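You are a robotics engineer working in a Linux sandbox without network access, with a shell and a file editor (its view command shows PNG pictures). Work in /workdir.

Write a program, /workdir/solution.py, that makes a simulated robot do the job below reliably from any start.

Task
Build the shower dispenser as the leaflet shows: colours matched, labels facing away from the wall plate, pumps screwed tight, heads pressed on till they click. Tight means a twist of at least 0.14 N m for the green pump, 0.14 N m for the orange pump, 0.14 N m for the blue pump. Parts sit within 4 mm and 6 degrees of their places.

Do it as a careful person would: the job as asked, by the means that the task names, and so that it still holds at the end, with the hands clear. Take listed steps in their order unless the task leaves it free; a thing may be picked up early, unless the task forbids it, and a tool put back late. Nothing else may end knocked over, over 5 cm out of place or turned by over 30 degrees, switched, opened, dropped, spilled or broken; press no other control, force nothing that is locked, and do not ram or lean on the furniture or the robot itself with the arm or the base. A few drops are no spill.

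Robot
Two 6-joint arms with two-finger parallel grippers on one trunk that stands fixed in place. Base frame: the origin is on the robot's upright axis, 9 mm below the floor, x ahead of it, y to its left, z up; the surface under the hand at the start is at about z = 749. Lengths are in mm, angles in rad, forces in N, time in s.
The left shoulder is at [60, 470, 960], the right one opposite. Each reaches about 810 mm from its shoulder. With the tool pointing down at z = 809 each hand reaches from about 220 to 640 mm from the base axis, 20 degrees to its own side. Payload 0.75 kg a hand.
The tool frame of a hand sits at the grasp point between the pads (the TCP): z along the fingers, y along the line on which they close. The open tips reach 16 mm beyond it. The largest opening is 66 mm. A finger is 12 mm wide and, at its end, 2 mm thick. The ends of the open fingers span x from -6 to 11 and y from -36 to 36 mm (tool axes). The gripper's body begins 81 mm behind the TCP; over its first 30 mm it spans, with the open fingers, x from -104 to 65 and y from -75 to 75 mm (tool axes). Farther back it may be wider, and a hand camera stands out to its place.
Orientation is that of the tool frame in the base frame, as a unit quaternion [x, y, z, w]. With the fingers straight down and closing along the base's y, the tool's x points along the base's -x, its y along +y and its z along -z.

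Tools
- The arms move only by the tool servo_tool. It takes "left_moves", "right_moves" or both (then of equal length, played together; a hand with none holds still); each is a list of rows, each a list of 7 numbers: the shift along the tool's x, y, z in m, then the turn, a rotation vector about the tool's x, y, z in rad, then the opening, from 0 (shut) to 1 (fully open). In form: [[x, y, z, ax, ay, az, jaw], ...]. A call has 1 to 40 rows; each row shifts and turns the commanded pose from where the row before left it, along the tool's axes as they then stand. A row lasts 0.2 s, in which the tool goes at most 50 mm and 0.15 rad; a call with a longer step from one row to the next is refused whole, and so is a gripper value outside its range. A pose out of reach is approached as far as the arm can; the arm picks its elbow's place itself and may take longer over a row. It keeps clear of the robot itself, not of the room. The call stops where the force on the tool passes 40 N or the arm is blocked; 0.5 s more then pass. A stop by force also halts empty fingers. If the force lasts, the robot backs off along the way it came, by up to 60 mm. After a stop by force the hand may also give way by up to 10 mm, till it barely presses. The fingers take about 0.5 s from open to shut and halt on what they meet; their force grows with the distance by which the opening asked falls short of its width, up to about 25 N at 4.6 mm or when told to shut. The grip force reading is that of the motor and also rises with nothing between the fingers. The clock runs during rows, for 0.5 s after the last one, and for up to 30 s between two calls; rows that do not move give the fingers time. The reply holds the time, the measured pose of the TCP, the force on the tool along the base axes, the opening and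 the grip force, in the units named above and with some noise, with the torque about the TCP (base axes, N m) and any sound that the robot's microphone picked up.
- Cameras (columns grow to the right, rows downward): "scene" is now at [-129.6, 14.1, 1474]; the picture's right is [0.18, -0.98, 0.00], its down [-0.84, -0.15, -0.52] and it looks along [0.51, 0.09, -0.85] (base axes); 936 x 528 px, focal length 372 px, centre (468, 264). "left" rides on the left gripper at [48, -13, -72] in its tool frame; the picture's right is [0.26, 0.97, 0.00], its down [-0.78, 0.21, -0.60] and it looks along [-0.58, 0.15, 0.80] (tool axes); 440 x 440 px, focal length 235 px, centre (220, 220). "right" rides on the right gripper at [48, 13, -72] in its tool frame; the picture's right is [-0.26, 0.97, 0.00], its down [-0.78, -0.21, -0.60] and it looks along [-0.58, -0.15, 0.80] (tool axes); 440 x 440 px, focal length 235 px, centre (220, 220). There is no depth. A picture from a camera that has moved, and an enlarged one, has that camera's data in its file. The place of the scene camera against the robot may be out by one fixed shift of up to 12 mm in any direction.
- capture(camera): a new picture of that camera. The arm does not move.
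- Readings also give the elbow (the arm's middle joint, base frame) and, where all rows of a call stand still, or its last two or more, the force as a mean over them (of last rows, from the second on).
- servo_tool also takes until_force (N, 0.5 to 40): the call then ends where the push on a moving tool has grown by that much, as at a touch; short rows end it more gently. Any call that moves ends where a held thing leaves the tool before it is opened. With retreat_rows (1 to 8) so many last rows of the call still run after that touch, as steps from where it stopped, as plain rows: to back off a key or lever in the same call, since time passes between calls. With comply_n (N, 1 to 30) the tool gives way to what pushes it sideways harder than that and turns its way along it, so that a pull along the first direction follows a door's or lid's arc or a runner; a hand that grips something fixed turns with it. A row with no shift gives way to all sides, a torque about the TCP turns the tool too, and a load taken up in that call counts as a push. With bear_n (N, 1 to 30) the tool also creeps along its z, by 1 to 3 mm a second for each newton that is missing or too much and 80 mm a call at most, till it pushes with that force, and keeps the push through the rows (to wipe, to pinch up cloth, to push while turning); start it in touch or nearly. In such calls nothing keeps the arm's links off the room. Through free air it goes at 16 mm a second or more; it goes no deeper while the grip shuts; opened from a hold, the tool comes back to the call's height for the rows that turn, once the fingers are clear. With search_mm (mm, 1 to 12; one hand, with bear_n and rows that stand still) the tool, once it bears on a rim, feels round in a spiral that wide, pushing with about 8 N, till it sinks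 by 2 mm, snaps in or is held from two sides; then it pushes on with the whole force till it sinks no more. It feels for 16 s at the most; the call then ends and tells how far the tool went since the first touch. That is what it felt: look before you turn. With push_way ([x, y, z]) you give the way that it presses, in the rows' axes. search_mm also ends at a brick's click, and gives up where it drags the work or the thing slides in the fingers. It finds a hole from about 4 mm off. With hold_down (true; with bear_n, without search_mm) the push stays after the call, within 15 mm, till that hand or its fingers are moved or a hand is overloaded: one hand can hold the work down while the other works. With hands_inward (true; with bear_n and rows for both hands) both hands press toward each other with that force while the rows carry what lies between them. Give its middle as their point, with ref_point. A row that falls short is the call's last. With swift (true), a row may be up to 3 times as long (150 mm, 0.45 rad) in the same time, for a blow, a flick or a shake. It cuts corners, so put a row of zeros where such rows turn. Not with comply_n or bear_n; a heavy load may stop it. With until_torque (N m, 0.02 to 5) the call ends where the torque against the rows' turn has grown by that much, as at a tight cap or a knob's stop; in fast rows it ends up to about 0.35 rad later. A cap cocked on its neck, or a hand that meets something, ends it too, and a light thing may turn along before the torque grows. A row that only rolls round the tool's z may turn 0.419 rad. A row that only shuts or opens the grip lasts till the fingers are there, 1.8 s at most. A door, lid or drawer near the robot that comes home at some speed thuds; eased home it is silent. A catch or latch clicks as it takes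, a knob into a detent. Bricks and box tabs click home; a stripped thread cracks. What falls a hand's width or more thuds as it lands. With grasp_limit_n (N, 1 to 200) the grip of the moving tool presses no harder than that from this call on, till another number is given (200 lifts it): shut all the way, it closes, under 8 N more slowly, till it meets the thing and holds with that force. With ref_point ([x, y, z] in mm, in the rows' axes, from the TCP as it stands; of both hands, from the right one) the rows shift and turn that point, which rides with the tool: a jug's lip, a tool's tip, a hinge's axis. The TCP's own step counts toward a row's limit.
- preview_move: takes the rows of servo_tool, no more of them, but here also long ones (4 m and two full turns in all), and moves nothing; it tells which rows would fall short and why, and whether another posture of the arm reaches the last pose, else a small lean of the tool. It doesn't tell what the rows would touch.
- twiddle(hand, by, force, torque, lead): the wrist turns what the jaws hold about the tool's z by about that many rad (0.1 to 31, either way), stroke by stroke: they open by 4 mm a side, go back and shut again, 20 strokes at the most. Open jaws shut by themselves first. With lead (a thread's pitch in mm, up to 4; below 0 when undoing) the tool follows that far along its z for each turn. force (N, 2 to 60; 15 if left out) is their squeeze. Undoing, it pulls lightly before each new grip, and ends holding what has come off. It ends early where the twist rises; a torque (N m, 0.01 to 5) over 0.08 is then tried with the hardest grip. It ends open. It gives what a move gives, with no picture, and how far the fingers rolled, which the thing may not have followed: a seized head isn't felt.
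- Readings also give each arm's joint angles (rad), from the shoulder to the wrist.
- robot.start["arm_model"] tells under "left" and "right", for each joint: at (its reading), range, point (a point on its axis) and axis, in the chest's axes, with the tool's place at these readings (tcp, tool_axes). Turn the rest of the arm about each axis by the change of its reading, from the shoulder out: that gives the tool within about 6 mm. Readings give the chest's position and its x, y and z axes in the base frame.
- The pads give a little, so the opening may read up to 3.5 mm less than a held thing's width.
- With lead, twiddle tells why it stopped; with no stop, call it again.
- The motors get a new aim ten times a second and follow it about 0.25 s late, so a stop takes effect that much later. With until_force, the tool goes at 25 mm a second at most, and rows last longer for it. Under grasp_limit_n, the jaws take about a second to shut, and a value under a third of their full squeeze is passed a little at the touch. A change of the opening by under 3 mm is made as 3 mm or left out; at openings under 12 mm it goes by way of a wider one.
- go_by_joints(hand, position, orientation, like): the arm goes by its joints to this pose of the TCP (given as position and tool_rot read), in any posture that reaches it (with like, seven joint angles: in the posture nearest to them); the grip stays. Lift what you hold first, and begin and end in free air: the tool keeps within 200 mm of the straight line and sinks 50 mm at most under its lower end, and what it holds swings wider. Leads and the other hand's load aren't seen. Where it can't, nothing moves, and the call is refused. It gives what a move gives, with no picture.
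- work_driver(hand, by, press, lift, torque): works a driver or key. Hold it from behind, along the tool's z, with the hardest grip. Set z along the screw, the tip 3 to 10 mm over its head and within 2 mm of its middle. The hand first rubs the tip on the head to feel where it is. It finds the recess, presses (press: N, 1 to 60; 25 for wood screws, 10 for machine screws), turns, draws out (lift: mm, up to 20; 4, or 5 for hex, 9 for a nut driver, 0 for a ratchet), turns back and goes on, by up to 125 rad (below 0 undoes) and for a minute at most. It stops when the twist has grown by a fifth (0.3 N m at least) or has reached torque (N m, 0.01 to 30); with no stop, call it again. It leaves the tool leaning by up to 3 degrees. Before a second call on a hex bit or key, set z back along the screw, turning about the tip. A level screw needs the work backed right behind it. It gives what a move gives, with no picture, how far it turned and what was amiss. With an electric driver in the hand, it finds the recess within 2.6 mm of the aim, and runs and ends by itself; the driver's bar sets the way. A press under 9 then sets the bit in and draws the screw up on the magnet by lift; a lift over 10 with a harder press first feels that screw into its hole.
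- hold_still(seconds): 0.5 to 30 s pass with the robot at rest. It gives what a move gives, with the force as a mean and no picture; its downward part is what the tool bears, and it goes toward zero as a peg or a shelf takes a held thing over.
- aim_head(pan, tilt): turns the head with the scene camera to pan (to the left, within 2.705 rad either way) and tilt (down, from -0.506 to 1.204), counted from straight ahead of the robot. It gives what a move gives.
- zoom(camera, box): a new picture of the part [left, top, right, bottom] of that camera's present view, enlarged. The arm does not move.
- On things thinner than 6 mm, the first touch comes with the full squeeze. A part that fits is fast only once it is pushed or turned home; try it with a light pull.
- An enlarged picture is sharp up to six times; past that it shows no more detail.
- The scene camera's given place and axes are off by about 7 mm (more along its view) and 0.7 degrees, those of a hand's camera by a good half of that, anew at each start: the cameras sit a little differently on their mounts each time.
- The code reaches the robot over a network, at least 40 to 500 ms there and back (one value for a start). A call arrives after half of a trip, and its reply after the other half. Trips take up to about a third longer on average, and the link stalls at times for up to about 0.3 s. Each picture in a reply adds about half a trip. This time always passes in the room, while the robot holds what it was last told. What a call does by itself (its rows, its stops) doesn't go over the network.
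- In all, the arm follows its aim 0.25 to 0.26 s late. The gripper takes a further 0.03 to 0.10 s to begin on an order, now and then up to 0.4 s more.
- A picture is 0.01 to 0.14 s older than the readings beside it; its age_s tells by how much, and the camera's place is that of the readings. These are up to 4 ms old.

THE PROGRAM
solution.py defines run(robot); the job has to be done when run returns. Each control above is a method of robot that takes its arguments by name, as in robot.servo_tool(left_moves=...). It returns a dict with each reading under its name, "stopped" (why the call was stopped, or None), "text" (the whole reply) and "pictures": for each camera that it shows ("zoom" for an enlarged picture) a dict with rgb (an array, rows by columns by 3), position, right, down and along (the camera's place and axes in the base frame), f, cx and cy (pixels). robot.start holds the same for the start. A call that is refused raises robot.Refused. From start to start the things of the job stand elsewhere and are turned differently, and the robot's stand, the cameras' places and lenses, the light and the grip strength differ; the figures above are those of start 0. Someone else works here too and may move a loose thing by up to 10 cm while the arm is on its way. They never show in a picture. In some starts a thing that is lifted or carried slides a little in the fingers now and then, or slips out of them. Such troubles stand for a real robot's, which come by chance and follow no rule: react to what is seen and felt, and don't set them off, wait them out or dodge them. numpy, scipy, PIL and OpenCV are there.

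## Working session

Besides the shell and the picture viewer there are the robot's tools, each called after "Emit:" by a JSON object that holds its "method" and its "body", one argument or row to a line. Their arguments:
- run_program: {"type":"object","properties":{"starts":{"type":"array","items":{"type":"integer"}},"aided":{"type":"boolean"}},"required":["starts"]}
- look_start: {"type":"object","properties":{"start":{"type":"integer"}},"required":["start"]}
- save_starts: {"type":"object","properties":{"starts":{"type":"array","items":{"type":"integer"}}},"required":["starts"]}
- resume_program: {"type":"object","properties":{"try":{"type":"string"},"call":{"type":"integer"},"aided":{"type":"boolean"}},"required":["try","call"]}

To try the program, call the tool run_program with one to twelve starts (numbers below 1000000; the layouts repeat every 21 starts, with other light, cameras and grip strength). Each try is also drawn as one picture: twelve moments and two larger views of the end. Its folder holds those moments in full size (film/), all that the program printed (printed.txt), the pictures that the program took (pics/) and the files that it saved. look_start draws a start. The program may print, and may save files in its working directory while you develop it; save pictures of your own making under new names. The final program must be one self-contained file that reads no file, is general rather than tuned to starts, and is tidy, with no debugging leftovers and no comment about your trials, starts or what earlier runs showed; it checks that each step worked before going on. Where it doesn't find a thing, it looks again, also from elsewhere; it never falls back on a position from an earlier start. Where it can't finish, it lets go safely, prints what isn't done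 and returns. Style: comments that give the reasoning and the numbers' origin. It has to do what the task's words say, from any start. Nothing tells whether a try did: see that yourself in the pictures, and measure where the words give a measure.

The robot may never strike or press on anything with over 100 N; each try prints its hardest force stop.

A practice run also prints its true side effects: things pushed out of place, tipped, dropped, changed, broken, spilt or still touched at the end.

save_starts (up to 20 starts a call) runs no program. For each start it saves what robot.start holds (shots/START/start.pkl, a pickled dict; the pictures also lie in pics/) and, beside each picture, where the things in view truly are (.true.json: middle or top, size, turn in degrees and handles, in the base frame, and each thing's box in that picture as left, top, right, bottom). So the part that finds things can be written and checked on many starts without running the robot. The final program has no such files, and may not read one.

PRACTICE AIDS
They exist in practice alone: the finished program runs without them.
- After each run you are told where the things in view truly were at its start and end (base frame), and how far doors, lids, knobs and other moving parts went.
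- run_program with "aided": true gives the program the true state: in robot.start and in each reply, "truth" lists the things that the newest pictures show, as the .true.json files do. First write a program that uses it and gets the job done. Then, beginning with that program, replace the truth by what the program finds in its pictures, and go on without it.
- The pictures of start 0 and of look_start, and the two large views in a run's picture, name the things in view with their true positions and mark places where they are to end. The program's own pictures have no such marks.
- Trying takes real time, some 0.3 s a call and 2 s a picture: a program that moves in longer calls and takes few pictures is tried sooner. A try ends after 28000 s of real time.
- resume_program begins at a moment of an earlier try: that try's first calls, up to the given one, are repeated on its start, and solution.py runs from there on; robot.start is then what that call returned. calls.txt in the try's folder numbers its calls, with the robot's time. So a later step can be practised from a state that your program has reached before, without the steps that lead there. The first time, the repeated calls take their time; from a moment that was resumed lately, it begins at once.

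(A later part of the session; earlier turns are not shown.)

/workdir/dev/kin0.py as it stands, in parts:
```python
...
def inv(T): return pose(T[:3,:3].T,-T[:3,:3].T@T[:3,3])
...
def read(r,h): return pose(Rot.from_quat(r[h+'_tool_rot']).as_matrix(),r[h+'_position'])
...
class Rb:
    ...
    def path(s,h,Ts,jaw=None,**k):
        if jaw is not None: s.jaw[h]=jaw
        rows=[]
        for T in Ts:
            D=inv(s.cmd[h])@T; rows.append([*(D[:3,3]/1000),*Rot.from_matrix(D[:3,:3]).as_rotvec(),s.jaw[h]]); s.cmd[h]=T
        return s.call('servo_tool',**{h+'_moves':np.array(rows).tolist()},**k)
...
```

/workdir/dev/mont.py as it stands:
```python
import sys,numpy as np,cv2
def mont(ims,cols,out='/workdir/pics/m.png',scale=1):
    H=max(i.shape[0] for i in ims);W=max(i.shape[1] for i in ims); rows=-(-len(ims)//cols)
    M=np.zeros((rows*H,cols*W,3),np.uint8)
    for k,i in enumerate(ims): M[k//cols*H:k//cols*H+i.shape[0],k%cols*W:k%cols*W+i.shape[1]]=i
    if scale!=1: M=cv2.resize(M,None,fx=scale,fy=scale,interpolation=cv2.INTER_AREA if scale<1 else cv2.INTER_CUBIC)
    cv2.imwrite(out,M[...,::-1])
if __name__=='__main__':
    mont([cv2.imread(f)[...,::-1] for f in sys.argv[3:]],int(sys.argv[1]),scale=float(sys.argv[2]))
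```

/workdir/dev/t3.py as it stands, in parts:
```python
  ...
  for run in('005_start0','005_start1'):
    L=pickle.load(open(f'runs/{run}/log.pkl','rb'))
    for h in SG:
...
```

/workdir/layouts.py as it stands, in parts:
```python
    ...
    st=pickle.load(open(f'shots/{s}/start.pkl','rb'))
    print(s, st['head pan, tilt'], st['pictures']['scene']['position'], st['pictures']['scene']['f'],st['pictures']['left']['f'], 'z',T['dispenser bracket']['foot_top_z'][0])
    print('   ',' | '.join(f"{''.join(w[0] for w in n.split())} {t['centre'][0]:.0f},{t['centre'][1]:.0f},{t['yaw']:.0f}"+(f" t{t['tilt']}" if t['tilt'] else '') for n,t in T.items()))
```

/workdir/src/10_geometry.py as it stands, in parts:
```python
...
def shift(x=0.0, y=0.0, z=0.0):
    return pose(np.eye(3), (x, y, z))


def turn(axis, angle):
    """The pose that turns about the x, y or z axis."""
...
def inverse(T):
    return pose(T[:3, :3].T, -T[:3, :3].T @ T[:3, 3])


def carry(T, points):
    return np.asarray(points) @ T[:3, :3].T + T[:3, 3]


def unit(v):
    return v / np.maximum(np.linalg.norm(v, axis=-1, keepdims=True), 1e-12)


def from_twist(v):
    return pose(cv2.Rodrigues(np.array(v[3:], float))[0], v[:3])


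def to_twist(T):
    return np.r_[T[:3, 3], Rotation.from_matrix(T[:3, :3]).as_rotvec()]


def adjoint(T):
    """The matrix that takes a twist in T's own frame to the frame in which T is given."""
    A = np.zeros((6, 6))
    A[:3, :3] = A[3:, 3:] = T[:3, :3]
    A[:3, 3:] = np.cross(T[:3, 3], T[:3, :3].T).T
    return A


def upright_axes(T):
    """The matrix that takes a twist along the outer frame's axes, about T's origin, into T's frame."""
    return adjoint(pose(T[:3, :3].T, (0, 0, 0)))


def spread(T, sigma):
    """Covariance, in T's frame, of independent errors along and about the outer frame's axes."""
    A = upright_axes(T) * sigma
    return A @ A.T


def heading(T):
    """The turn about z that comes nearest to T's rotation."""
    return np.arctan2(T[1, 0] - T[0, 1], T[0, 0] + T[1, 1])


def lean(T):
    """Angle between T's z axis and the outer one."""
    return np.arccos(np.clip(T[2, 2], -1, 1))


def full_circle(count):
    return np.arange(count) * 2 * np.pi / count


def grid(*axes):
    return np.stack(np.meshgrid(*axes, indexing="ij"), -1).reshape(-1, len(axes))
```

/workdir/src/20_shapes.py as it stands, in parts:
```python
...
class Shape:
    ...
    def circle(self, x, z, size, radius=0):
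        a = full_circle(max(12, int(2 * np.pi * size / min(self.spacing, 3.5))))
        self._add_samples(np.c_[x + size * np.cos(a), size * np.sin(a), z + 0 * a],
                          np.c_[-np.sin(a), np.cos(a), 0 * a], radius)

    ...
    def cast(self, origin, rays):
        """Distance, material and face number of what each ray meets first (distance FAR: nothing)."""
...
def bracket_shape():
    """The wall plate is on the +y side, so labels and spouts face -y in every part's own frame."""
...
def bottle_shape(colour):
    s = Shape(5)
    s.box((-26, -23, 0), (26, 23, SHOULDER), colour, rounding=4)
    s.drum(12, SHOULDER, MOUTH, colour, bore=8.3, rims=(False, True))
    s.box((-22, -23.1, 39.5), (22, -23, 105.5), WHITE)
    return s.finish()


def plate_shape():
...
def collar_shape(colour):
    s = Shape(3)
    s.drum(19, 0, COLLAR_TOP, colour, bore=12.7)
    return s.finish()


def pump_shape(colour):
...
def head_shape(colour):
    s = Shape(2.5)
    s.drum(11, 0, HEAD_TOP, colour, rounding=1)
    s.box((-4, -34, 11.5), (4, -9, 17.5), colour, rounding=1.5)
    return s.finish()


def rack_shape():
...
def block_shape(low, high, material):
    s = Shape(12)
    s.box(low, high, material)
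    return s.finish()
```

Emit:
{"method": "run_program", "body": {
  "starts": [2,3,4,9,12,14],
  "aided": true
}}

```text
start 2: the program ran to its end; ended at 12 s after 10 calls; force stops 0; side effects: none; picture: runs/007_start2/film.png
truly, at the start (base frame, mm): dispenser bracket middle [583.0, 32.0, 773.0], turned -101.0 degrees; shampoo bottle middle [419.0, 307.0, 811.0], turned -10.0 degrees; green collar middle [247.0, 452.0, 743.0], turned 160.0 degrees; conditioner bottle middle [541.0, 396.0, 811.0], turned 35.0 degrees; orange collar middle [322.0, 119.0, 743.0], turned 164.0 degrees; body wash bottle middle [585.0, 225.0, 811.0], turned 30.0 degrees; blue collar middle [481.0, 104.0, 743.0], turned -23.0 degrees; neck plate middle [449.0, -84.0, 746.0], turned -108.0 degrees; green pump middle [395.0, -123.0, 758.0], turned 79.0 degrees; green pump head middle [424.0, 230.0, 747.0], turned 155.0 degrees; orange pump middle [398.0, -247.0, 750.0], turned 16.0 degrees; orange pump head middle [604.0, -178.0, 747.0], turned -12.0 degrees; blue pump middle [592.0, -312.0, 750.0], turned 97.0 degrees; blue pump head middle [402.0, -356.0, 747.0], turned 12.0 degrees
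truly, at the end (base frame, mm): dispenser bracket middle [583.0, 32.0, 773.0], turned -101.0 degrees; shampoo bottle middle [419.0, 307.0, 811.0], turned -10.0 degrees; green collar middle [247.0, 452.0, 743.0], turned 160.0 degrees; conditioner bottle middle [541.0, 396.0, 811.0], turned 35.0 degrees; orange collar middle [322.0, 119.0, 743.0], turned 164.0 degrees; body wash bottle middle [585.0, 225.0, 811.0], turned 30.0 degrees; blue collar middle [481.0, 104.0, 743.0], turned -23.0 degrees; neck plate middle [449.0, -84.0, 746.0], turned -108.0 degrees; green pump middle [395.0, -123.0, 758.0], turned 79.0 degrees; green pump head middle [424.0, 230.0, 747.0], turned 155.0 degrees; orange pump middle [398.0, -247.0, 750.0], turned 16.0 degrees; orange pump head middle [604.0, -178.0, 747.0], turned -12.0 degrees; blue pump middle [592.0, -312.0, 750.0], turned 97.0 degrees; blue pump head middle [402.0, -356.0, 747.0], turned 12.0 degrees

start 3: the program ran to its end; ended at 12 s after 10 calls; force stops 0; side effects: none; picture: runs/007_start3/film.png
truly, at the start (base frame, mm): dispenser bracket middle [416.0, 90.0, 774.0], turned -82.0 degrees; shampoo bottle middle [302.0, 292.0, 811.0], turned -64.0 degrees; green collar middle [220.0, 137.0, 743.0], turned 170.0 degrees; conditioner bottle middle [327.0, 478.0, 811.0], turned 151.0 degrees; orange collar middle [211.0, 297.0, 743.0], turned -116.0 degrees; body wash bottle middle [562.0, 160.0, 811.0], turned 51.0 degrees; blue collar middle [489.0, 379.0, 743.0], turned 140.0 degrees; neck plate middle [298.0, -2.0, 747.0], turned -104.0 degrees; green pump middle [462.0, -454.0, 751.0], turned 178.0 degrees; green pump head middle [375.0, -193.0, 748.0], turned -145.0 degrees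; orange pump middle [242.0, -93.0, 751.0], turned 77.0 degrees; orange pump head middle [627.0, -61.0, 748.0], turned 90.0 degrees; blue pump middle [290.0, -104.0, 759.0], turned -151.0 degrees; blue pump head middle [399.0, -306.0, 748.0], turned -169.0 degrees
truly, at the end (base frame, mm): dispenser bracket middle [416.0, 90.0, 774.0], turned -82.0 degrees; shampoo bottle middle [302.0, 292.0, 811.0], turned -64.0 degrees; green collar middle [220.0, 137.0, 743.0], turned 170.0 degrees; conditioner bottle middle [327.0, 478.0, 811.0], turned 151.0 degrees; orange collar middle [211.0, 297.0, 743.0], turned -116.0 degrees; body wash bottle middle [562.0, 160.0, 811.0], turned 51.0 degrees; blue collar middle [489.0, 379.0, 743.0], turned 140.0 degrees; neck plate middle [298.0, -2.0, 747.0], turned -104.0 degrees; green pump middle [462.0, -454.0, 751.0], turned 178.0 degrees; green pump head middle [375.0, -193.0, 748.0], turned -145.0 degrees; orange pump middle [242.0, -93.0, 751.0], turned 77.0 degrees; orange pump head middle [627.0, -61.0, 748.0], turned 90.0 degrees; blue pump middle [290.0, -104.0, 759.0], turned -151.0 degrees; blue pump head middle [399.0, -306.0, 748.0], turned -169.0 degrees

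start 4: the program ran to its end; ended at 12 s after 10 calls; force stops 0; side effects: none; picture: runs/007_start4/film.png
truly, at the start (base frame, mm): dispenser bracket middle [475.0, -60.0, 780.0], turned 1.0 degrees; shampoo bottle middle [317.0, 155.0, 818.0], turned -155.0 degrees; green collar middle [505.0, -179.0, 750.0], turned -7.0 degrees; conditioner bottle middle [406.0, 153.0, 818.0], turned 103.0 degrees; orange collar middle [566.0, 38.0, 750.0], turned -86.0 degrees; body wash bottle middle [372.0, 57.0, 818.0], turned -108.0 degrees; blue collar middle [493.0, 267.0, 750.0], turned 118.0 degrees; neck plate middle [367.0, -225.0, 753.0], turned -129.0 degrees; green pump middle [411.0, -592.0, 757.0], turned -169.0 degrees; green pump head middle [323.0, -520.0, 754.0], turned 158.0 degrees; orange pump middle [511.0, -194.0, 759.0], turned -27.0 degrees; orange pump head middle [566.0, -404.0, 754.0], turned 65.0 degrees; blue pump middle [320.0, -536.0, 766.0], turned -69.0 degrees; blue pump head middle [501.0, -245.0, 754.0], turned 112.0 degrees; dispenser leaflet middle [737.0, -159.0, 878.0], turned -88.0 degrees
truly, at the end (base frame, mm): dispenser bracket middle [475.0, -60.0, 780.0], turned 1.0 degrees; shampoo bottle middle [317.0, 155.0, 818.0], turned -155.0 degrees; green collar middle [505.0, -179.0, 750.0], turned -7.0 degrees; conditioner bottle middle [406.0, 153.0, 818.0], turned 103.0 degrees; orange collar middle [566.0, 38.0, 750.0], turned -86.0 degrees; body wash bottle middle [372.0, 57.0, 818.0], turned -108.0 degrees; blue collar middle [493.0, 267.0, 750.0], turned 118.0 degrees; neck plate middle [367.0, -225.0, 753.0], turned -129.0 degrees; green pump middle [411.0, -592.0, 757.0], turned -169.0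 degrees; green pump head middle [323.0, -520.0, 754.0], turned 158.0 degrees; orange pump middle [511.0, -194.0, 759.0], turned -27.0 degrees; orange pump head middle [566.0, -404.0, 754.0], turned 65.0 degrees; blue pump middle [320.0, -536.0, 766.0], turned -69.0 degrees; blue pump head middle [501.0, -245.0, 754.0], turned 112.0 degrees

start 9: the program ran to its end; ended at 8 s after 10 calls; force stops 0; side effects: none; picture: runs/007_start9/film.png
truly, at the start (base frame, mm): dispenser bracket middle [505.0, -20.0, 777.0], turned 180.0 degrees; shampoo bottle middle [561.0, 394.0, 814.0], turned 97.0 degrees; green collar middle [388.0, 54.0, 746.0], turned -160.0 degrees; conditioner bottle middle [333.0, 325.0, 814.0], turned 124.0 degrees; orange collar middle [606.0, 146.0, 746.0], turned -30.0 degrees; body wash bottle middle [519.0, 181.0, 814.0], turned -1.0 degrees; blue collar middle [556.0, 247.0, 746.0], turned 4.0 degrees; neck plate middle [287.0, 123.0, 750.0], turned 95.0 degrees; green pump middle [454.0, -568.0, 754.0], turned 29.0 degrees; green pump head middle [441.0, -213.0, 751.0], turned -25.0 degrees; orange pump middle [280.0, -170.0, 754.0], turned -156.0 degrees; orange pump head middle [311.0, -511.0, 751.0], turned -38.0 degrees; blue pump middle [304.0, -394.0, 754.0], turned 177.0 degrees; blue pump head middle [424.0, -418.0, 751.0], turned -16.0 degrees; dispenser leaflet middle [786.0, -24.0, 875.0], turned -87.0 degrees
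truly, at the end (base frame, mm): dispenser bracket middle [505.0, -20.0, 777.0], turned 180.0 degrees; shampoo bottle middle [561.0, 394.0, 814.0], turned 97.0 degrees; green collar middle [388.0, 54.0, 746.0], turned -160.0 degrees; conditioner bottle middle [333.0, 325.0, 814.0], turned 124.0 degrees; orange collar middle [606.0, 146.0, 746.0], turned -30.0 degrees; body wash bottle middle [519.0, 181.0, 814.0], turned -1.0 degrees; blue collar middle [556.0, 247.0, 746.0], turned 4.0 degrees; neck plate middle [287.0, 123.0, 750.0], turned 95.0 degrees; green pump middle [454.0, -568.0, 754.0], turned 29.0 degrees; green pump head middle [441.0, -213.0, 751.0], turned -25.0 degrees; orange pump middle [280.0, -170.0, 754.0], turned -156.0 degrees; orange pump head middle [311.0, -511.0, 751.0], turned -38.0 degrees; blue pump middle [304.0, -394.0, 754.0], turned 177.0 degrees; blue pump head middle [424.0, -418.0, 751.0], turned -16.0 degrees

start 12: the program ran to its end; ended at 9 s after 10 calls; force stops 0; side effects: none; picture: runs/007_start12/film.png
truly, at the start (base frame, mm): dispenser bracket middle [394.0, -108.0, 783.0], turned 67.0 degrees; shampoo bottle middle [391.0, 265.0, 820.0], turned -160.0 degrees; green collar middle [272.0, -9.0, 752.0], turned -71.0 degrees; conditioner bottle middle [517.0, 200.0, 820.0], turned 155.0 degrees; orange collar middle [601.0, 355.0, 752.0], turned -54.0 degrees; body wash bottle middle [431.0, 358.0, 820.0], turned 133.0 degrees; blue collar middle [632.0, 267.0, 752.0], turned 5.0 degrees; neck plate middle [555.0, -110.0, 756.0], turned 82.0 degrees; green pump middle [516.0, -198.0, 767.0], turned 169.0 degrees; green pump head middle [574.0, -412.0, 757.0], turned 117.0 degrees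; orange pump middle [316.0, -469.0, 760.0], turned 144.0 degrees; orange pump head middle [284.0, -128.0, 757.0], turned -87.0 degrees; blue pump middle [271.0, -178.0, 760.0], turned -179.0 degrees; blue pump head middle [264.0, -217.0, 756.0], turned 139.0 degrees
truly, at the end (base frame, mm): dispenser bracket middle [394.0, -108.0, 783.0], turned 67.0 degrees; shampoo bottle middle [391.0, 265.0, 820.0], turned -160.0 degrees; green collar middle [272.0, -9.0, 752.0], turned -71.0 degrees; conditioner bottle middle [517.0, 200.0, 820.0], turned 155.0 degrees; orange collar middle [601.0, 355.0, 752.0], turned -54.0 degrees; body wash bottle middle [431.0, 358.0, 820.0], turned 133.0 degrees; blue collar middle [632.0, 267.0, 752.0], turned 5.0 degrees; neck plate middle [555.0, -110.0, 756.0], turned 82.0 degrees; green pump middle [516.0, -198.0, 767.0], turned 169.0 degrees; green pump head middle [574.0, -412.0, 757.0], turned 117.0 degrees; orange pump middle [316.0, -469.0, 760.0], turned 144.0 degrees; orange pump head middle [284.0, -128.0, 757.0], turned -87.0 degrees; blue pump middle [271.0, -178.0, 760.0], turned -179.0 degrees; blue pump head middle [264.0, -217.0, 756.0], turned 139.0 degrees

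start 14: the program ran to its end; ended at 12 s after 10 calls; force stops 0; side effects: none; picture: runs/007_start14/film.png
truly, at the start (base frame, mm): dispenser bracket middle [549.0, -133.0, 771.0], turned -80.0 degrees; shampoo bottle middle [712.0, 101.0, 809.0], turned -23.0 degrees; green collar middle [534.0, 96.0, 741.0], turned -74.0 degrees; conditioner bottle middle [599.0, 262.0, 809.0], turned -12.0 degrees; orange collar middle [421.0, 27.0, 741.0], turned -21.0 degrees; body wash bottle middle [632.0, -78.0, 809.0], turned -135.0 degrees; blue collar middle [306.0, 160.0, 741.0], turned -61.0 degrees; neck plate middle [396.0, -140.0, 744.0], turned -78.0 degrees; green pump middle [672.0, -182.0, 748.0], turned -83.0 degrees; green pump head middle [588.0, -318.0, 745.0], turned -153.0 degrees; orange pump middle [382.0, -196.0, 769.0], turned -144.0 degrees; orange pump head middle [479.0, -391.0, 745.0], turned 14.0 degrees; blue pump middle [479.0, -189.0, 759.0], turned 15.0 degrees; blue pump head middle [436.0, -293.0, 745.0], turned 49.0 degrees
truly, at the end (base frame, mm): dispenser bracket middle [549.0, -133.0, 771.0], turned -80.0 degrees; shampoo bottle middle [712.0, 101.0, 809.0], turned -23.0 degrees; green collar middle [534.0, 96.0, 741.0], turned -74.0 degrees; conditioner bottle middle [599.0, 262.0, 809.0], turned -12.0 degrees; orange collar middle [421.0, 27.0, 741.0], turned -21.0 degrees; body wash bottle middle [632.0, -78.0, 809.0], turned -135.0 degrees; blue collar middle [306.0, 160.0, 741.0], turned -61.0 degrees; neck plate middle [396.0, -140.0, 744.0], turned -78.0 degrees; green pump middle [672.0, -182.0, 748.0], turned -83.0 degrees; green pump head middle [588.0, -318.0, 745.0], turned -153.0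 degrees; orange pump middle [382.0, -196.0, 769.0], turned -144.0 degrees; orange pump head middle [479.0, -391.0, 745.0], turned 14.0 degrees; blue pump middle [479.0, -189.0, 759.0], turned 15.0 degrees; blue pump head middle [436.0, -293.0, 745.0], turned 49.0 degrees
```

```bash
cd /workdir && cat > src/30_vision.py <<'E'

# ---------------------------------------------------------------------------------------------
# Fitting a shape to a picture. Poses here are in the camera's frame: x right, y down, z along.
# ---------------------------------------------------------------------------------------------

BRIGHT, GREY = 0, 4  # picture signals besides the three colours, which keep their own numbers
# How much bluer than the beige table each colourless material looks (log of blue over yellow).
# Shadows and glints hardly change this, which makes it the best sign of metal and white parts.
GREYNESS = np.array([0, 0, 0, 0, 0.07, 0.14, 0.03, 0])
EDGE_SLOPE = np.array([0.04, 0.035, 0.05, 0.05, 0.009])  # change per pixel that counts as half an edge
DICE = np.random.default_rng(0)


class Picture:
    """A picture in units of the table's colour, which takes out exposure and colour cast."""

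    def __init__(self, balanced, focal, centre):
        self.focal, self.centre = focal, np.array(centre) - 0.5
        self.size = np.array(balanced.shape[1::-1])
        r, g, b = cv2.split(cv2.GaussianBlur(balanced, (0, 0), 0.8) + np.float32(0.04))
        level = (r + g + b) / 3
        grey = np.clip(cv2.GaussianBlur(np.log(2 * b / (r + g)), (0, 0), 0.6), -0.1, 0.3)
        self.signals = [np.log(level), g - (r + b) / 2, r - g, b - (r + g) / 2, grey]
        self.label = np.full(level.shape, TABLE, np.uint8)
        self.label[grey > 0.04] = WHITE
        self.label[grey > 0.10] = METAL
        self.label[(level < 0.33) | ((level < 0.58) & (grey > 0.05))] = BLACK
        self.label[(g > 1.15 * r + 0.03) & (g > 1.04 * b + 0.01)] = GREEN
        self.label[(r > 1.2 * g + 0.04) & (g > 1.05 * b)] = ORANGE
        self.label[(b > 1.45 * r + 0.05) & (b > 1.2 * g + 0.02)] = BLUE
        self._responses = {}

    def pixels(self, points):
        return points[..., :2] / np.maximum(points[..., 2:], 1) * self.focal + self.centre

    def rays(self, pixels):
        return unit(np.c_[(pixels - self.centre) / self.focal, np.ones(len(pixels))])

    def label_at(self, pixels):
        """What each pixel shows; beyond the picture's rim it counts as hidden, like the robot's black."""
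        whole = np.rint(pixels).astype(int)
        inside = np.clip(whole, 0, self.size - 1)
        return np.where((whole == inside).all(-1), self.label[inside[..., 1], inside[..., 0]], BLACK)

    def response(self, signal, octant):
        """How clearly (0 to 255) a signal steps up in one of eight directions, at every pixel."""
        if signal not in self._responses:
            gx, gy = (cv2.Sobel(self.signals[signal], cv2.CV_32F, k, 1 - k, scale=1 / 8) for k in (1, 0))
            scale = 255 / (gx * gx + gy * gy + np.float32(EDGE_SLOPE[signal] ** 2))
            near = np.ones((5, 5), np.uint8)
            if signal in COLOURS:
                own = (self.label == signal).astype(np.uint8)
                scale *= cv2.morphologyEx(own, cv2.MORPH_GRADIENT, near)
            else:
                scale *= cv2.erode((self.label != BLACK).astype(np.uint8), near)
            along = [gx * float(np.cos(a)) + gy * float(np.sin(a)) for a in full_circle(8)]
            self._responses[signal] = [
                (np.maximum(along[k] ** 2 - along[k - 2] ** 2 / 2, 0) * scale
                 * ((along[k] > 0) | (signal == BRIGHT))).astype(np.uint8) for k in range(8)]
        return self._responses[signal][octant]


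def cast_scene(items, rays):
    """Distance, material, face and item number that each ray meets among (shape, pose) items."""
    depth = np.full(len(rays), FAR)
    material, face, owner = np.full(len(rays), TABLE), np.full(len(rays), -1), np.full(len(rays), -1)
    for number, (shape, T) in enumerate(items):
        middle = carry(T, shape.middle)
        near = np.flatnonzero(middle @ middle - (rays @ middle) ** 2 < shape.reach ** 2)
        if len(near):
            d, m, f = shape.cast(inverse(T)[:3, 3], rays[near] @ T[:3, :3])
            first = d < depth[near]
            hit = near[first]
            depth[hit], material[hit], face[hit], owner[hit] = d[first], m[first], f[first], number
    return depth, material, face, owner


class Outline:
    """The edge samples of a shape that should show, with the step in the picture that each expects."""

    def __init__(self, picture, shape, T, others=()):
        self.picture = picture
        points, tangents = carry(T, shape.points), shape.tangents @ T[:3, :3].T
        graze = np.clip(1 - (shape.radii / np.linalg.norm(points, axis=1)) ** 2, 0.01, 1)[:, None]
        points = points * graze + unit(np.cross(tangents, points)) * shape.radii[:, None] * np.sqrt(graze)
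        pixels = picture.pixels(points)
        framed = (points[:, 2] > 20) & ((pixels > 3) & (pixels < picture.size - 4)).all(1)
        points, radii = points[framed], shape.radii[framed]
        normals = unit(np.cross(tangents[framed], points))

        # A ray just to either side of a sample tells whether it is in view and parts two surfaces.
        gap = np.maximum(0.7, 0.8 * points[:, 2:] / picture.focal)
        rays = unit(np.vstack([points - gap * normals, points + gap * normals]))
        depth, material, face, owner = (a.reshape(2, -1) for a in cast_scene([(shape, T), *others], rays))
        behind, slack = depth - np.linalg.norm(points, axis=1), 6 * gap[:, 0] + abs(radii) / 2
        in_view = ((owner == 0) & (abs(behind) < slack)).any(0) & ((owner == 0) | (behind > -slack)).all(0)
        fold = (abs(depth[0] - depth[1]) > slack) | (owner[0] != owner[1]) | ((face[0] != face[1]) & (radii == 0))
        keep = in_view & (material != BLACK).all(0) & ((material[0] != material[1]) | (fold & (material[0] <= WHITE)))

        points, (a, b) = points[keep], material[:, keep]
        self.pixels, self.normals = picture.pixels(points), unit(normals[keep, :2])
        self.scale = picture.focal / points[:, 2]  # pixels per mm
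        self.colours = np.where(material[:, keep] <= BLUE, material[:, keep], TABLE)
        cases = [a == b, self.colours[1] > 0, self.colours[0] > 0]
        self.signal = np.select(cases, [BRIGHT, b, a], GREY)
        self.sign = np.select(cases, [1, 1, -1], np.sign(GREYNESS[b] - GREYNESS[a]))
        self.trust = np.select([a == b, (a == METAL_SIDE) | (b == METAL_SIDE), self.signal == GREY], [0.3, 0.4, 0.7], 1)
        # How far each sample moves in the picture (u and v) with a twist of the shape.
        rows = np.concatenate([np.tile(np.eye(2), (len(points), 1, 1)), -(points[:, :2] / points[:, 2:])[..., None]], 2)
        rows = rows @ T[:3, :3] * self.scale[:, None, None]
        self.motion = np.concatenate([rows, np.cross(carry(inverse(T), points)[:, None], rows)], 2)

    def __len__(self):
        return len(self.pixels)

    def steps(self, reach):
        """Offsets along each sample's normal at which a fitting step lies, and how well it fits (0 to 1)."""
        offsets = np.arange(-reach - 3, reach + 4)
        line = self.pixels[:, None] + offsets[:, None] * self.normals[:, None]
        profile = np.zeros(line.shape[:2])
        for signal, aside in itertools.product(np.unique(self.signal), (-1.5, 0, 1.5)):
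            own = self.signal == signal
            at = (line[own] + aside * (self.normals[own, None, ::-1] * (1, -1))).astype(np.float32)
            profile[own] += cv2.remap(self.picture.signals[signal], at, None, cv2.INTER_LINEAR) / 3
        slope = (profile[:, 3:-1] - profile[:, 1:-3]) / 2 * self.sign[:, None]
        slope = np.where((self.signal == BRIGHT)[:, None], abs(slope), slope)
        before, here, after = slope[:, :-2], slope[:, 1:-1], slope[:, 2:]
        peak = (here >= before) & (here > after) & (here > 0)
        fine = np.where(peak, (after - before) / (2 * np.maximum(2 * here - before - after, 1e-9)), 0)
        label = self.picture.label_at(line)
        label = np.where((label == WHITE) | (label == METAL), TABLE, label)
        sides = (label[:, :-6] == self.colours[0][:, None]) & (label[:, 6:] == self.colours[1][:, None])
        return offsets[3:-3] + fine, peak * sides * here ** 2 / (here ** 2 + EDGE_SLOPE[self.signal, None] ** 2)

    def uncovered(self):
        """Which samples have no black of the robot beside them."""
        beside = self.pixels + np.array([-3, 3])[:, None, None] * self.normals
        return (self.picture.label_at(beside) != BLACK).all(0)


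class EdgeField:
    """Edge responses in a window of a picture, widened by a tolerance, for scoring many guesses at once."""

    def __init__(self, picture, low, high, tolerance):
        self.picture, self.tolerance, self.maps = picture, max(1, int(round(tolerance))), {}
        self.low = np.clip(low, 0, picture.size - 3).astype(int)
        self.high = np.clip(high, self.low + 3, picture.size).astype(int)

    def _map(self, signal, octant):
        if (signal, octant) not in self.maps:
            window = self.picture.response(signal, octant)[self.low[1]:self.high[1], self.low[0]:self.high[0]]
            width = 2 * self.tolerance + 1
            wide = cv2.blur(cv2.dilate(window, np.ones((width, width), np.uint8)), (width, width))
            self.maps[signal, octant] = np.pad(wide, 1)
        return self.maps[signal, octant]

    def score(self, outline, displacements):
        """Summed response for each guess; displacements is guesses x (samples or 1) x 2, in pixels."""
        way = outline.normals * outline.sign[:, None]
        keys = outline.signal * 8 + np.rint(np.arctan2(way[:, 1], way[:, 0]) * 4 / np.pi).astype(int) % 8
        at = np.clip((displacements + (outline.pixels - self.low + 1.5)).astype(np.int32), 0, self.high - self.low + 1)
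        total = np.zeros(len(at))
        for key in np.unique(keys):
            own = keys == key
            total += self._map(*divmod(key, 8))[at[:, own, 1], at[:, own, 0]] @ outline.trust[own]
        return total / 255


class Fit:
    """The pose near a guess, within its covariance, at which a shape's outline meets the picture's edges.

    quality (0 to 1) is the share of the outline that was met, less any wrong colour inside it, and
    seen is the length of outline that could be judged. info and pull are the evidence in information
    form, for the twist from the guess.
    """

    def __init__(self, picture, shape, guess, covariance, others):
        self.picture, self.shape, self.guess, self.others = picture, shape, guess, others
        self.covariance = covariance + np.diag([1e-3] * 3 + [1e-7] * 3)
        self.twist, self.quality, self.seen = np.zeros(6), 0.0, 0.0
        if self._search() and self._refine():
            self.quality *= self._colour_agreement() ** 2

    @property
    def pose(self):
        return self.guess @ from_twist(self.twist)

    def _outline(self):
        outline = Outline(self.picture, self.shape, self.pose, self.others)
        return outline if len(outline) >= 10 else None

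    def _search(self):
        """Draws guesses from an ever narrower cloud until the edges are within a pixel or two."""
        root, inverse_covariance = np.linalg.cholesky(self.covariance) * 1.3, np.linalg.inv(self.covariance)
        while outline := self._outline():
            blur = np.sqrt(((outline.motion @ root) ** 2).sum(2).mean())
            if blur < max(1.5, 0.4 * outline.scale.mean()):
                return True
            changes = np.vstack([np.zeros(6), DICE.normal(size=(700, 6)) @ root.T])
            field = EdgeField(self.picture, outline.pixels.min(0) - 4 * blur, outline.pixels.max(0) + 4 * blur,
                              min(0.35 * blur, 5 * outline.scale.mean()))
            score = field.score(outline, np.tensordot(changes, outline.motion, (1, 2))) / outline.trust.sum()
            twists = self.twist + changes
            self.twist = twists[np.argmax(score - 0.002 * (twists @ inverse_covariance * twists).sum(1))]
            root = root * 0.45
        return False

    def _refine(self):
        """Least squares on the nearest fitting steps, with a narrowing tolerance against false ones."""
        prior = np.linalg.inv(self.covariance)
        for widths in ((5, 4, 3), (2.5, 2, 1.5), (1.3, 1.2, 1.2)):
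            outline = self._outline()
            if not outline:
                return False
            noise = np.hypot(0.45, 0.15 * outline.scale)  # half a pixel, and the models' own 0.15 mm
            offsets, strength = outline.steps(int(2 * widths[0] * noise.mean()) + 1)
            rows = (outline.normals[..., None] * outline.motion).sum(1) / noise[:, None]
            offsets, change = offsets / noise[:, None], np.zeros(6)
            for width in widths:
                match = strength * np.exp(-((offsets - (rows @ change)[:, None]) / width) ** 2 / 2)
                target = (match * offsets).sum(1) / (match.sum(1) + 1e-9)
                weight = outline.trust * match.sum(1) / (match.sum(1) + 0.1)
                # Neighbouring samples err together, so a whole outline counts as 40 measurements at most.
                weighted = rows.T * weight / (1 + weight.sum() / 40)
                self.info = weighted @ rows
                self.pull = weighted @ target + self.info @ self.twist
                change = np.linalg.solve(self.info + prior, self.pull) - self.twist
            self.twist = self.twist + change
        judged = outline.uncovered() | (weight > 0.5 * outline.trust)
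        self.seen = outline.trust[judged].sum() * min(self.shape.spacing, 4)
        self.quality = weight[judged].sum() / (outline.trust[judged].sum() + 1)
        return True

    def _colour_agreement(self):
        """Share of the shape's area that shows the colour it should; this tells which way a label faces."""
        corners = np.clip(self.picture.pixels(carry(self.pose, self.shape.corners)), 0, self.picture.size - 1)
        pixels = grid(*np.linspace(corners.min(0), corners.max(0), 28).T)
        _, material, _, owner = cast_scene([(self.shape, self.pose), *self.others], self.picture.rays(pixels))
        label = self.picture.label_at(pixels)
        judged = (owner == 0) & (label != BLACK)
        agree = np.where(material <= BLUE, label == material, ~np.isin(label, list(COLOURS)))
        return agree[judged].mean() if judged.any() else 0.0

E
cat > src/40_kinematics.py <<'E'

# ---------------------------------------------------------------------------------------------
# Arm kinematics. Link lengths and joint ranges are those of robot.start["arm_model"], whose third
# joint is a dummy; the six others are waist, shoulder, elbow, forearm roll, wrist pitch and roll.
# ---------------------------------------------------------------------------------------------

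UPPER_ARM, UPPER_ARM_KINK, FOREARM, HAND = 305.85, 0.19596, 300.0, 199.8
# The ranges keep a margin, and keep the elbow and the wrist bent, away from their singular postures.
JOINT_LOW = np.array([-1.3, -1.1, 0.42, -2.8, 0.25, -2.92])
JOINT_HIGH = np.array([1.6, 1.17, 2.9, 2.8, 2.12, 2.92])


def chain(side, q):
    """Points and axes of the six joints, and the tool's pose, by the nominal model (side: right 1, left -1)."""
    waist = shift(60, -470 * side, 960) @ turn("z", side * q[0])
    elbow = waist @ turn("y", q[1] + UPPER_ARM_KINK) @ shift(z=UPPER_ARM) @ turn("y", q[2] - UPPER_ARM_KINK)
    wrist = elbow @ shift(z=FOREARM) @ turn("z", side * q[3])
    tool = wrist @ turn("y", q[4]) @ turn("z", side * q[5]) @ shift(z=HAND)
    points = np.array([T[:3, 3] for T in (waist, waist, elbow, wrist, wrist, wrist)])
    axes = np.array([side * waist[:3, 2], waist[:3, 1], waist[:3, 1],
                     side * wrist[:3, 2], wrist[:3, 1], side * tool[:3, 2]])
    return points, axes, tool


def joints_for(side, tools):
    """Joint angles for tool poses (one or an array) by the nominal model; out of reach, the elbow is straight."""
    wrist = tools[..., :3, 3] - HAND * tools[..., :3, 2] - (60, -470 * side, 960)
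    span = np.linalg.norm(wrist, axis=-1)
    waist = np.arctan2(wrist[..., 1], wrist[..., 0])
    lift = np.arccos(np.clip((UPPER_ARM ** 2 + span ** 2 - FOREARM ** 2) / (2 * UPPER_ARM * span), -1, 1))
    bend = np.arccos(np.clip((span ** 2 - UPPER_ARM ** 2 - FOREARM ** 2) / (2 * UPPER_ARM * FOREARM), -1, 1))
    shoulder = np.arccos(wrist[..., 2] / span) - lift
    cw, sw, cp, sp = (f(a)[..., None] for a in (waist, shoulder + bend) for f in (np.cos, np.sin))
    outward = cw * tools[..., 0, :3] + sw * tools[..., 1, :3]
    x = cp * outward - sp * tools[..., 2, :3]
    y = cw * tools[..., 1, :3] - sw * tools[..., 0, :3]
    z = sp * outward + cp * tools[..., 2, :3]
    return np.stack([side * waist, shoulder - UPPER_ARM_KINK, bend + UPPER_ARM_KINK,
                     side * np.arctan2(y[..., 2], x[..., 2]), np.arccos(np.clip(z[..., 2], -1, 1)),
                     side * np.arctan2(z[..., 1], -z[..., 0])], -1)


def within_range(q):
    return ((q > JOINT_LOW) & (q < JOINT_HIGH)).all(-1)


def weight_torques(side, q):
    """Torque (N m) of the arm's own weight on each joint, taking 0.8 kg for each of its three links."""
    points, axes, tool = chain(side, q)
    middles = ((points[1] + points[2]) / 2, (points[2] + points[3]) / 2, carry(tool, (-10, 0, -110)))
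    torques = np.zeros(6)
    for middle, joints in zip(middles, (2, 3, 6)):
        arm = (middle - points) / 1000
        torques[:joints] += 7.8 * (arm[:, 0] * axes[:, 1] - arm[:, 1] * axes[:, 0])[:joints]
    return torques

E
cat > src/50_world.py <<'E'

# ---------------------------------------------------------------------------------------------
# The map: one Kalman filter over the parts' poses and the errors of arms and cameras.
# Its frame is the base frame, levelled with the table.
# ---------------------------------------------------------------------------------------------

FREE = 1e3  # a standard deviation that leaves a direction open


class Filter:
    """Holds the joint covariance; each node keeps its own mean and owns a slice of the state."""

    SIZE = 168  # two arms of 30 numbers, and 6 each for the scene camera, the table and 16 things

    def __init__(self):
        self.nodes, self.used, self.covariance = [], 0, np.zeros((self.SIZE, self.SIZE))

    def add(self, node, sigma):
        node.slot = slice(self.used, self.used + len(sigma))
        node.rows = np.eye(self.SIZE)[node.slot]
        self.covariance[node.slot, node.slot] = np.diag(np.square(sigma))
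        self.used += len(sigma)
        self.nodes.append(node)

    def doubt(self, rows):
        return rows @ self.covariance @ rows.T

    def update(self, rows, info, pull):
        """Takes in evidence, in information form, on the six quantities rows @ state."""
        gain = self.covariance @ rows.T @ np.linalg.inv(np.eye(6) + info @ self.doubt(rows))
        self.covariance -= gain @ info @ rows @ self.covariance
        self.covariance = (self.covariance + self.covariance.T) / 2
        for node in self.nodes:
            node.nudge(gain[node.slot] @ pull)

    def redefine(self, slot, rows):
        """From now on the state's slot stands for rows @ state."""
        change = np.eye(self.SIZE)
        change[slot] = rows
        self.covariance = change @ self.covariance @ change.T

    def loosen(self, nodes, sigma):
        """The nodes may have moved as one body, by sigma along and about the map's axes at the first."""
        first = nodes[0].pose
        rows = sum(node.rows.T @ adjoint(inverse(node.pose) @ first) for node in nodes)
        self.covariance += rows @ spread(first, sigma) @ rows.T

    def pin(self, node, reference, wanted, sigma):
        """The node is at this pose in the reference's frame, within sigma along and about that frame's axes."""
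        T, rows = relative(node, reference)
        axes = upright_axes(T) / sigma
        self.update(rows, axes @ axes.T, axes @ axes.T @ to_twist(inverse(T) @ wanted))


def relative(node, reference):
    """Pose of a node in another's frame, and the rows that give its error twist from the state."""
    (T, rows), (base, base_rows) = node.locate(), reference.locate()
    T = inverse(base) @ T
    return T, rows - adjoint(inverse(T)) @ base_rows


class Body:
    """A node with a pose of its own, in the map or in the hand that holds it."""

    def __init__(self, kalman, local, sigma):
        self.local, self.holder = local, None
        kalman.add(self, sigma)

    def nudge(self, twist):
        self.local = self.local @ from_twist(twist)

    def locate(self):
        if self.holder is None:
            return self.local, self.rows
        T, rows = self.holder.locate()
        return T @ self.local, self.rows + adjoint(inverse(self.local)) @ rows

    @property
    def pose(self):
        return self.locate()[0]


class ArmModel:
    """Where an arm's tool truly is, given the joint angles that are read.

    The errors are an offset and a give under load for each joint, and a twist of the whole arm. Against
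    measured poses these leave about 0.4 mm and 0.1 degrees; that rest, the play, is drawn anew as the arm moves.
    """

    OFFSET, GIVE, BASE, PLAY = (slice(k, k + 6) for k in range(0, 24, 6))
    PLAY_SIGMA = np.array([0.4] * 3 + [0.002] * 3)

    def __init__(self, kalman, side, q):
        self.kalman, self.side, self.q, self.errors = kalman, side, q, np.zeros(24)
        self.shoulder = shift(60, -470 * side, 960)
        self._located = None
        kalman.add(self, np.r_[0.015, 0.02, 0.02, 0.03, 0.03, 0.04, 0, 0.002, 0.004, 0.012, 0.012, 0,
                               [7] * 3, [0.004] * 3, self.PLAY_SIGMA])

    def nudge(self, change):
        self.errors, self._located = self.errors + change, None

    def _base(self):
        return self.shoulder @ from_twist(self.errors[self.BASE]) @ inverse(self.shoulder)

    def _bend(self, q):
        return self.errors[self.OFFSET] + self.errors[self.GIVE] * weight_torques(self.side, q)

    def true_chain(self, q):
        """True joint points and tool pose at the read angles q."""
        points, _, tool = chain(self.side, q + self._bend(q))
        return carry(self._base(), points), self._base() @ tool @ from_twist(self.errors[self.PLAY])

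    def locate(self):
        if self._located is None:
            points, axes, tool = chain(self.side, self.q + self._bend(self.q))
            screws = adjoint(inverse(tool)) @ np.c_[np.cross(points, axes), axes].T
            rows = np.c_[screws, screws * weight_torques(self.side, self.q),
                         adjoint(inverse(tool) @ self.shoulder), np.eye(6)]
            self._located = self.true_chain(self.q)[1], rows @ self.rows
        return self._located

    @property
    def pose(self):
        return self.locate()[0]

    def solve(self, tools):
        """The angles to be read with the tool truly at these poses; for an array, the give is taken as it is now."""
        q = joints_for(self.side, inverse(self._base()) @ tools @ inverse(from_twist(self.errors[self.PLAY])))
        return q - self._bend(q - self._bend(q) if q.ndim == 1 else self.q)

    def moved_to(self, q):
        kept = np.exp(-np.linalg.norm(q - self.q) / 0.5 - 0.03)
        slot = slice(self.slot.stop - 6, self.slot.stop)
        self.kalman.redefine(slot, kept * self.rows[self.PLAY])
        self.kalman.covariance[slot, slot] += np.diag(self.PLAY_SIGMA ** 2) * (1 - kept ** 2)
        self.errors[self.PLAY] *= kept
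        self.q, self._located = q, None

E
cat > src/55_parts.py <<'E'

# ---------------------------------------------------------------------------------------------
# The things on the table
# ---------------------------------------------------------------------------------------------

# Standard deviations of a thing's pose about a way of resting, along and about the table's axes.
FLAT = np.array([FREE, FREE, 0.1, 0.001, 0.001, FREE])
PROPPED = np.array([FREE, FREE, 10, 0.2, 0.2, FREE])


def resting(shape, rotation):
    """The shape so turned, with its lowest point on the table."""
    return shift(z=-carry(rotation, shape.skin)[:, 2].min()) @ rotation


class Part(Body):
    """rests lists the ways the part can lie on the table, the usual one first."""

    def __init__(self, kalman, kind, material, shape, rests=(np.eye(4),), anchor=None):
        super().__init__(kalman, np.eye(4), np.zeros(6))
        self.kind, self.material, self.shape = kind, material, shape
        self.name = f"{COLOURS[material]} {kind}" if material in COLOURS else kind
        self.rests = [resting(shape, rotation) for rotation in rests]
        self.anchor = shape.middle if anchor is None else np.array(anchor)  # the middle of its coloured patch
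        self.round = kind in ("collar", "pump")
        self.known = False

    def without_spin(self, covariance):
        """No picture shows a round part's turn about its axis, so that turn is kept as it is."""
        keep = np.r_[np.ones(5), 0 if self.round else 1]
        return covariance * np.outer(keep, keep)


def make_parts(kalman):
    """All things, large before small: what is found early explains the patches that it covers."""
    on_side = [turn("y", np.pi / 2) @ turn("z", a) for a in full_circle(4)]
    parts = [Part(kalman, "bottle", c, bottle_shape(c), [np.eye(4), *on_side]) for c in COLOURS]
    parts += [Part(kalman, "rack", WHITE, rack_shape(), anchor=(0, 0, 130)),
              Part(kalman, "bracket", METAL, bracket_shape()),
              Part(kalman, "plate", METAL, plate_shape())]
    # A pump lies on its cap and the end of its tube, which slopes it by 0.13 rad.
    parts += [Part(kalman, "pump", c, pump_shape(c), [turn("y", np.pi / 2 - 0.13)], (0, 0, 10)) for c in COLOURS]
    parts += [Part(kalman, "collar", c, collar_shape(c)) for c in COLOURS]
    parts += [Part(kalman, "head", c, head_shape(c)) for c in COLOURS]
    return {(part.kind, part.material): part for part in parts}

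E
cat > src/60_sight.py <<'E'

# ---------------------------------------------------------------------------------------------
# Looking
# ---------------------------------------------------------------------------------------------

GOOD_FIT = 0.55
DECK = block_shape((-300, -640, 700), (170, 640, 833), BLACK)  # the plate on which the arms stand


def camera_pose(data):
    u, _, v = np.linalg.svd(np.c_[data["right"], data["down"], data["along"]])
    return pose(u @ v, data["position"])


class Camera(Body):
    def __init__(self, kalman, name, data, local, sigma, holder=None):
        super().__init__(kalman, local, sigma)
        self.name, self.holder = name, holder
        self.focal, self.centre = data["f"], np.array([data["cx"], data["cy"]])
        self.size = np.array(data["rgb"].shape[1::-1])
        self.tint = None  # the table's colour as this camera shows it, at unit brightness

    def pixels(self, points):
        points = carry(inverse(self.pose), points)
        return points[..., :2] / np.maximum(points[..., 2:], 10) * self.focal + self.centre


class Sight:
    """Takes pictures and keeps the map in step with them."""

    def __init__(self, robot, kalman):
        self.robot, self.kalman = robot, kalman
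        self.table = Body(kalman, shift(z=741), [0, 0, 10, 0, 0, 0])
        self.parts = make_parts(kalman)
        self.table_rim = None
        self.scene = None

    def known(self):
        return [part for part in self.parts.values() if part.known]

    def on_plane(self, camera, rays, height=0.0):
        """Where rays of a camera meet the level plane at this height above the table."""
        T = camera.pose
        rays = rays @ T[:3, :3].T
        return T[:3, 3] + rays * (self.table.pose[2, 3] + height - T[2, 3]) / np.minimum(rays[:, 2:], -1e-3)

    def inside_rim(self, points):
        """How far inside the table's rim each point lies."""
        along = unit(np.roll(self.table_rim, -1, 0) - self.table_rim)
        offset = points[..., None, :2] - self.table_rim
        return (along[:, 0] * offset[..., 1] - along[:, 1] * offset[..., 0]).min(-1)

    def _balance(self, camera, data):
        """The picture divided by the table's colour in it."""
        rgb = data["rgb"].astype(np.float32)
        small = cv2.blur(rgb, (5, 5))[2::6, 2::6] + 1
        v, u = grid(np.arange(small.shape[0]), np.arange(small.shape[1])).T * 6 + 2
        x, y, _ = self.on_plane(camera, np.c_[u - data["cx"], v - data["cy"], np.full(len(u), data["f"])]).T
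        level = small.mean(2).ravel()
        tints = small.reshape(-1, 3) / level[:, None]
        # In front of the robot, most of what is bright and pale is table.
        likely = (abs(x - 470) < 220) & (abs(y) < 450) & (level > 60) & (np.ptp(tints, axis=1) < 0.6)
        if camera.tint is None:
            camera.tint = np.median(tints[likely], 0)
        alike = (abs(tints - camera.tint).max(1) < 0.025) & (level > 50)
        if (alike & likely).mean() > 0.15:
            camera.tint = np.median(tints[alike & likely], 0)
        brightness = np.percentile(level[alike], 60) if alike.mean() > 0.03 else 140
        return rgb / (camera.tint * brightness).astype(np.float32)

    def _zoom(self, camera, low, high):
        box = [int(v) for v in (*low, *high)]
        return self.robot.zoom(camera=camera.name, box=box)["pictures"]["zoom"]

    def picture(self, camera, points=None):
        """A new picture, enlarged (five times at most) to frame these points of the map."""
        size = camera.size
        if points is not None:
            pixels = np.clip(camera.pixels(points), 0, camera.size)
            size = camera.size * np.clip(((np.ptp(pixels, axis=0) + 24) / camera.size).max(), 0.2, 1)
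        if size[0] > 0.9 * camera.size[0]:
            data = self.robot.capture(camera=camera.name)["pictures"][camera.name]
        else:
            low = np.clip((pixels.min(0) + pixels.max(0) - size) / 2, 0, camera.size - size)
            data = self._zoom(camera, low, low + size)
        return Picture(self._balance(camera, data), data["f"], (data["cx"], data["cy"]))

    def aim_scene_camera(self):
        """Points the head at the table, once and for all, and finds the table's rim."""
        self.robot.aim_head(pan=0, tilt=0.85)
        data = self.robot.capture(camera="scene")["pictures"]["scene"]
        self.scene = Camera(self.kalman, "scene", data, camera_pose(data), [7, 7, 9, 0.01, 0.01, 0.01])
        picture = Picture(self._balance(self.scene, data), data["f"], (data["cx"], data["cy"]))
        pixels = grid(np.arange(picture.size[1]), np.arange(picture.size[0]))[:, ::-1]
        points = self.on_plane(self.scene, picture.rays(pixels))
        top = (picture.label == TABLE) & (abs(picture.signals[GREY]) < 0.05) & (picture.signals[BRIGHT] > -0.4)
        top &= (points[:, 0] < 800).reshape(top.shape)
        top = cv2.morphologyEx(cv2.medianBlur(top.astype(np.uint8), 3), cv2.MORPH_OPEN, np.ones((5, 5), np.uint8))
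        _, patch, stats, _ = cv2.connectedComponentsWithStats(top)
        largest = points[patch.ravel() == 1 + stats[1:, cv2.CC_STAT_AREA].argmax(), :2]
        self.table_rim = cv2.approxPolyDP(cv2.convexHull(largest.astype(np.float32)), 6, True)[:, 0].astype(float)

    def panorama(self):
        """The whole table from the scene camera, put together from six pictures enlarged three times."""
        camera, tile = self.scene, self.scene.size // 3
        corners = camera.pixels(np.array([(x, y, z) for x, z in ((190, 730), (800, 1020)) for y in (-680, 680)]))
        low, high = np.clip([corners.min(0), corners.max(0) - tile], 0, camera.size - tile)
        origin = np.floor(np.minimum(low, high))
        size = tuple(3 * int(v) for v in np.maximum(low, high) + tile - origin)
        centre = 3 * (camera.centre - origin)
        total = np.zeros((size[1], size[0], 4), np.float32)
        for corner in grid(np.linspace(low[0], high[0], 3), np.linspace(low[1], high[1], 2)):
            data = self._zoom(camera, corner, corner + tile)
            # Weights that fade towards each tile's rim leave no seams to be taken for edges.
            fade = np.outer(*(np.minimum(np.arange(n) + 1, n - np.arange(n)) for n in data["rgb"].shape[:2]))
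            layer = np.dstack([self._balance(camera, data) * fade[..., None], fade]).astype(np.float32)
            scale = 3 * camera.focal / data["f"]
            offset = centre - 0.5 - scale * (np.array([data["cx"], data["cy"]]) - 0.5)
            total += cv2.warpAffine(layer, np.c_[np.eye(2) * scale, offset], size)
        return Picture(total[..., :3] / np.maximum(total[..., 3:], 1e-3), 3 * camera.focal, centre)

    def _others(self, camera, part):
        view = inverse(camera.pose)
        return [(DECK, view)] + [(other.shape, view @ other.pose) for other in self.known() if other is not part]

    def follow(self, camera, picture, part, extra=None):
        """Fits a part near its place in the map, and takes a good fit in. Returns True if it is there,
        False if it clearly is not, and None if the picture cannot tell.

        extra is a further doubt about its pose, which the map takes over only if the part is found.
        """
        guess, rows = relative(part, camera)
        if picture.focal < 0.6 * np.linalg.norm(carry(guess, part.anchor)):
            return None
        added = np.zeros((6, 6)) if extra is None else part.without_spin(spread(part.pose, extra))
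        fit = Fit(picture, part.shape, guess, self.kalman.doubt(rows) + added, self._others(camera, part))
        trace("follow", camera, picture, part, fit)
        if fit.seen < 40:
            return None
        if fit.quality < GOOD_FIT:
            return False if fit.quality < 0.25 else None
        self.kalman.covariance[part.slot, part.slot] += added
        self.kalman.update(rows, fit.info, fit.pull)
        return True

    def follow_all(self, camera, picture):
        return {part: self.follow(camera, picture, part) for part in self.known()}

    def _patches(self, camera, picture, part):
        """Boxes round the patches of the part's material, over the table, that no known thing explains."""
        mask = cv2.morphologyEx((picture.label == part.material).astype(np.uint8), cv2.MORPH_OPEN,
                                np.ones((3, 3), np.uint8))[::2, ::2].copy()
        v, u = np.nonzero(mask)
        rays = picture.rays(2.0 * np.c_[u, v])
        inside = np.maximum(*(self.inside_rim(self.on_plane(camera, rays, h)) for h in (0, part.anchor[2]))) > -40
        mask[v[~inside], u[~inside]] = 0
        v, u, rays = v[inside], u[inside], rays[inside]
        material = cast_scene(self._others(camera, part), rays)[1]
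        explained = np.zeros_like(mask)
        explained[v, u] = material == part.material if part.material in COLOURS else material != TABLE
        mask[cv2.dilate(explained, np.ones((5, 5), np.uint8)) > 0] = 0
        mask = cv2.morphologyEx(mask, cv2.MORPH_CLOSE, np.ones((5, 5), np.uint8))
        _, _, stats, middles = cv2.connectedComponentsWithStats(mask)
        distance = np.linalg.norm(self.on_plane(camera, picture.rays(2 * middles)) - camera.pose[:3, 3], axis=1)
        area = stats[:, cv2.CC_STAT_AREA] * (2 * distance / picture.focal) ** 2
        # A patch under a tenth of the part's usual area is too little to tell what it is.
        least = 40 if part.kind in ("collar", "pump", "head") else 500
        order = [k for k in np.argsort(-area) if k > 0 and area[k] > least][:8]
        return [(2.0 * stats[k, :2], 2.0 * (stats[k, :2] + stats[k, 2:4])) for k in order]

    def _guesses(self, camera, picture, part, rests):
        """For each patch, way of resting and heading: the best place of the part's outline, and its score."""
        view, guesses = inverse(camera.pose), []
        headings = {"collar": 1, "head": 24, "bottle": 24}.get(part.kind, 72)
        for patch, (low, high) in enumerate(self._patches(camera, picture, part)):
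            middle = (low + high)[None] / 2
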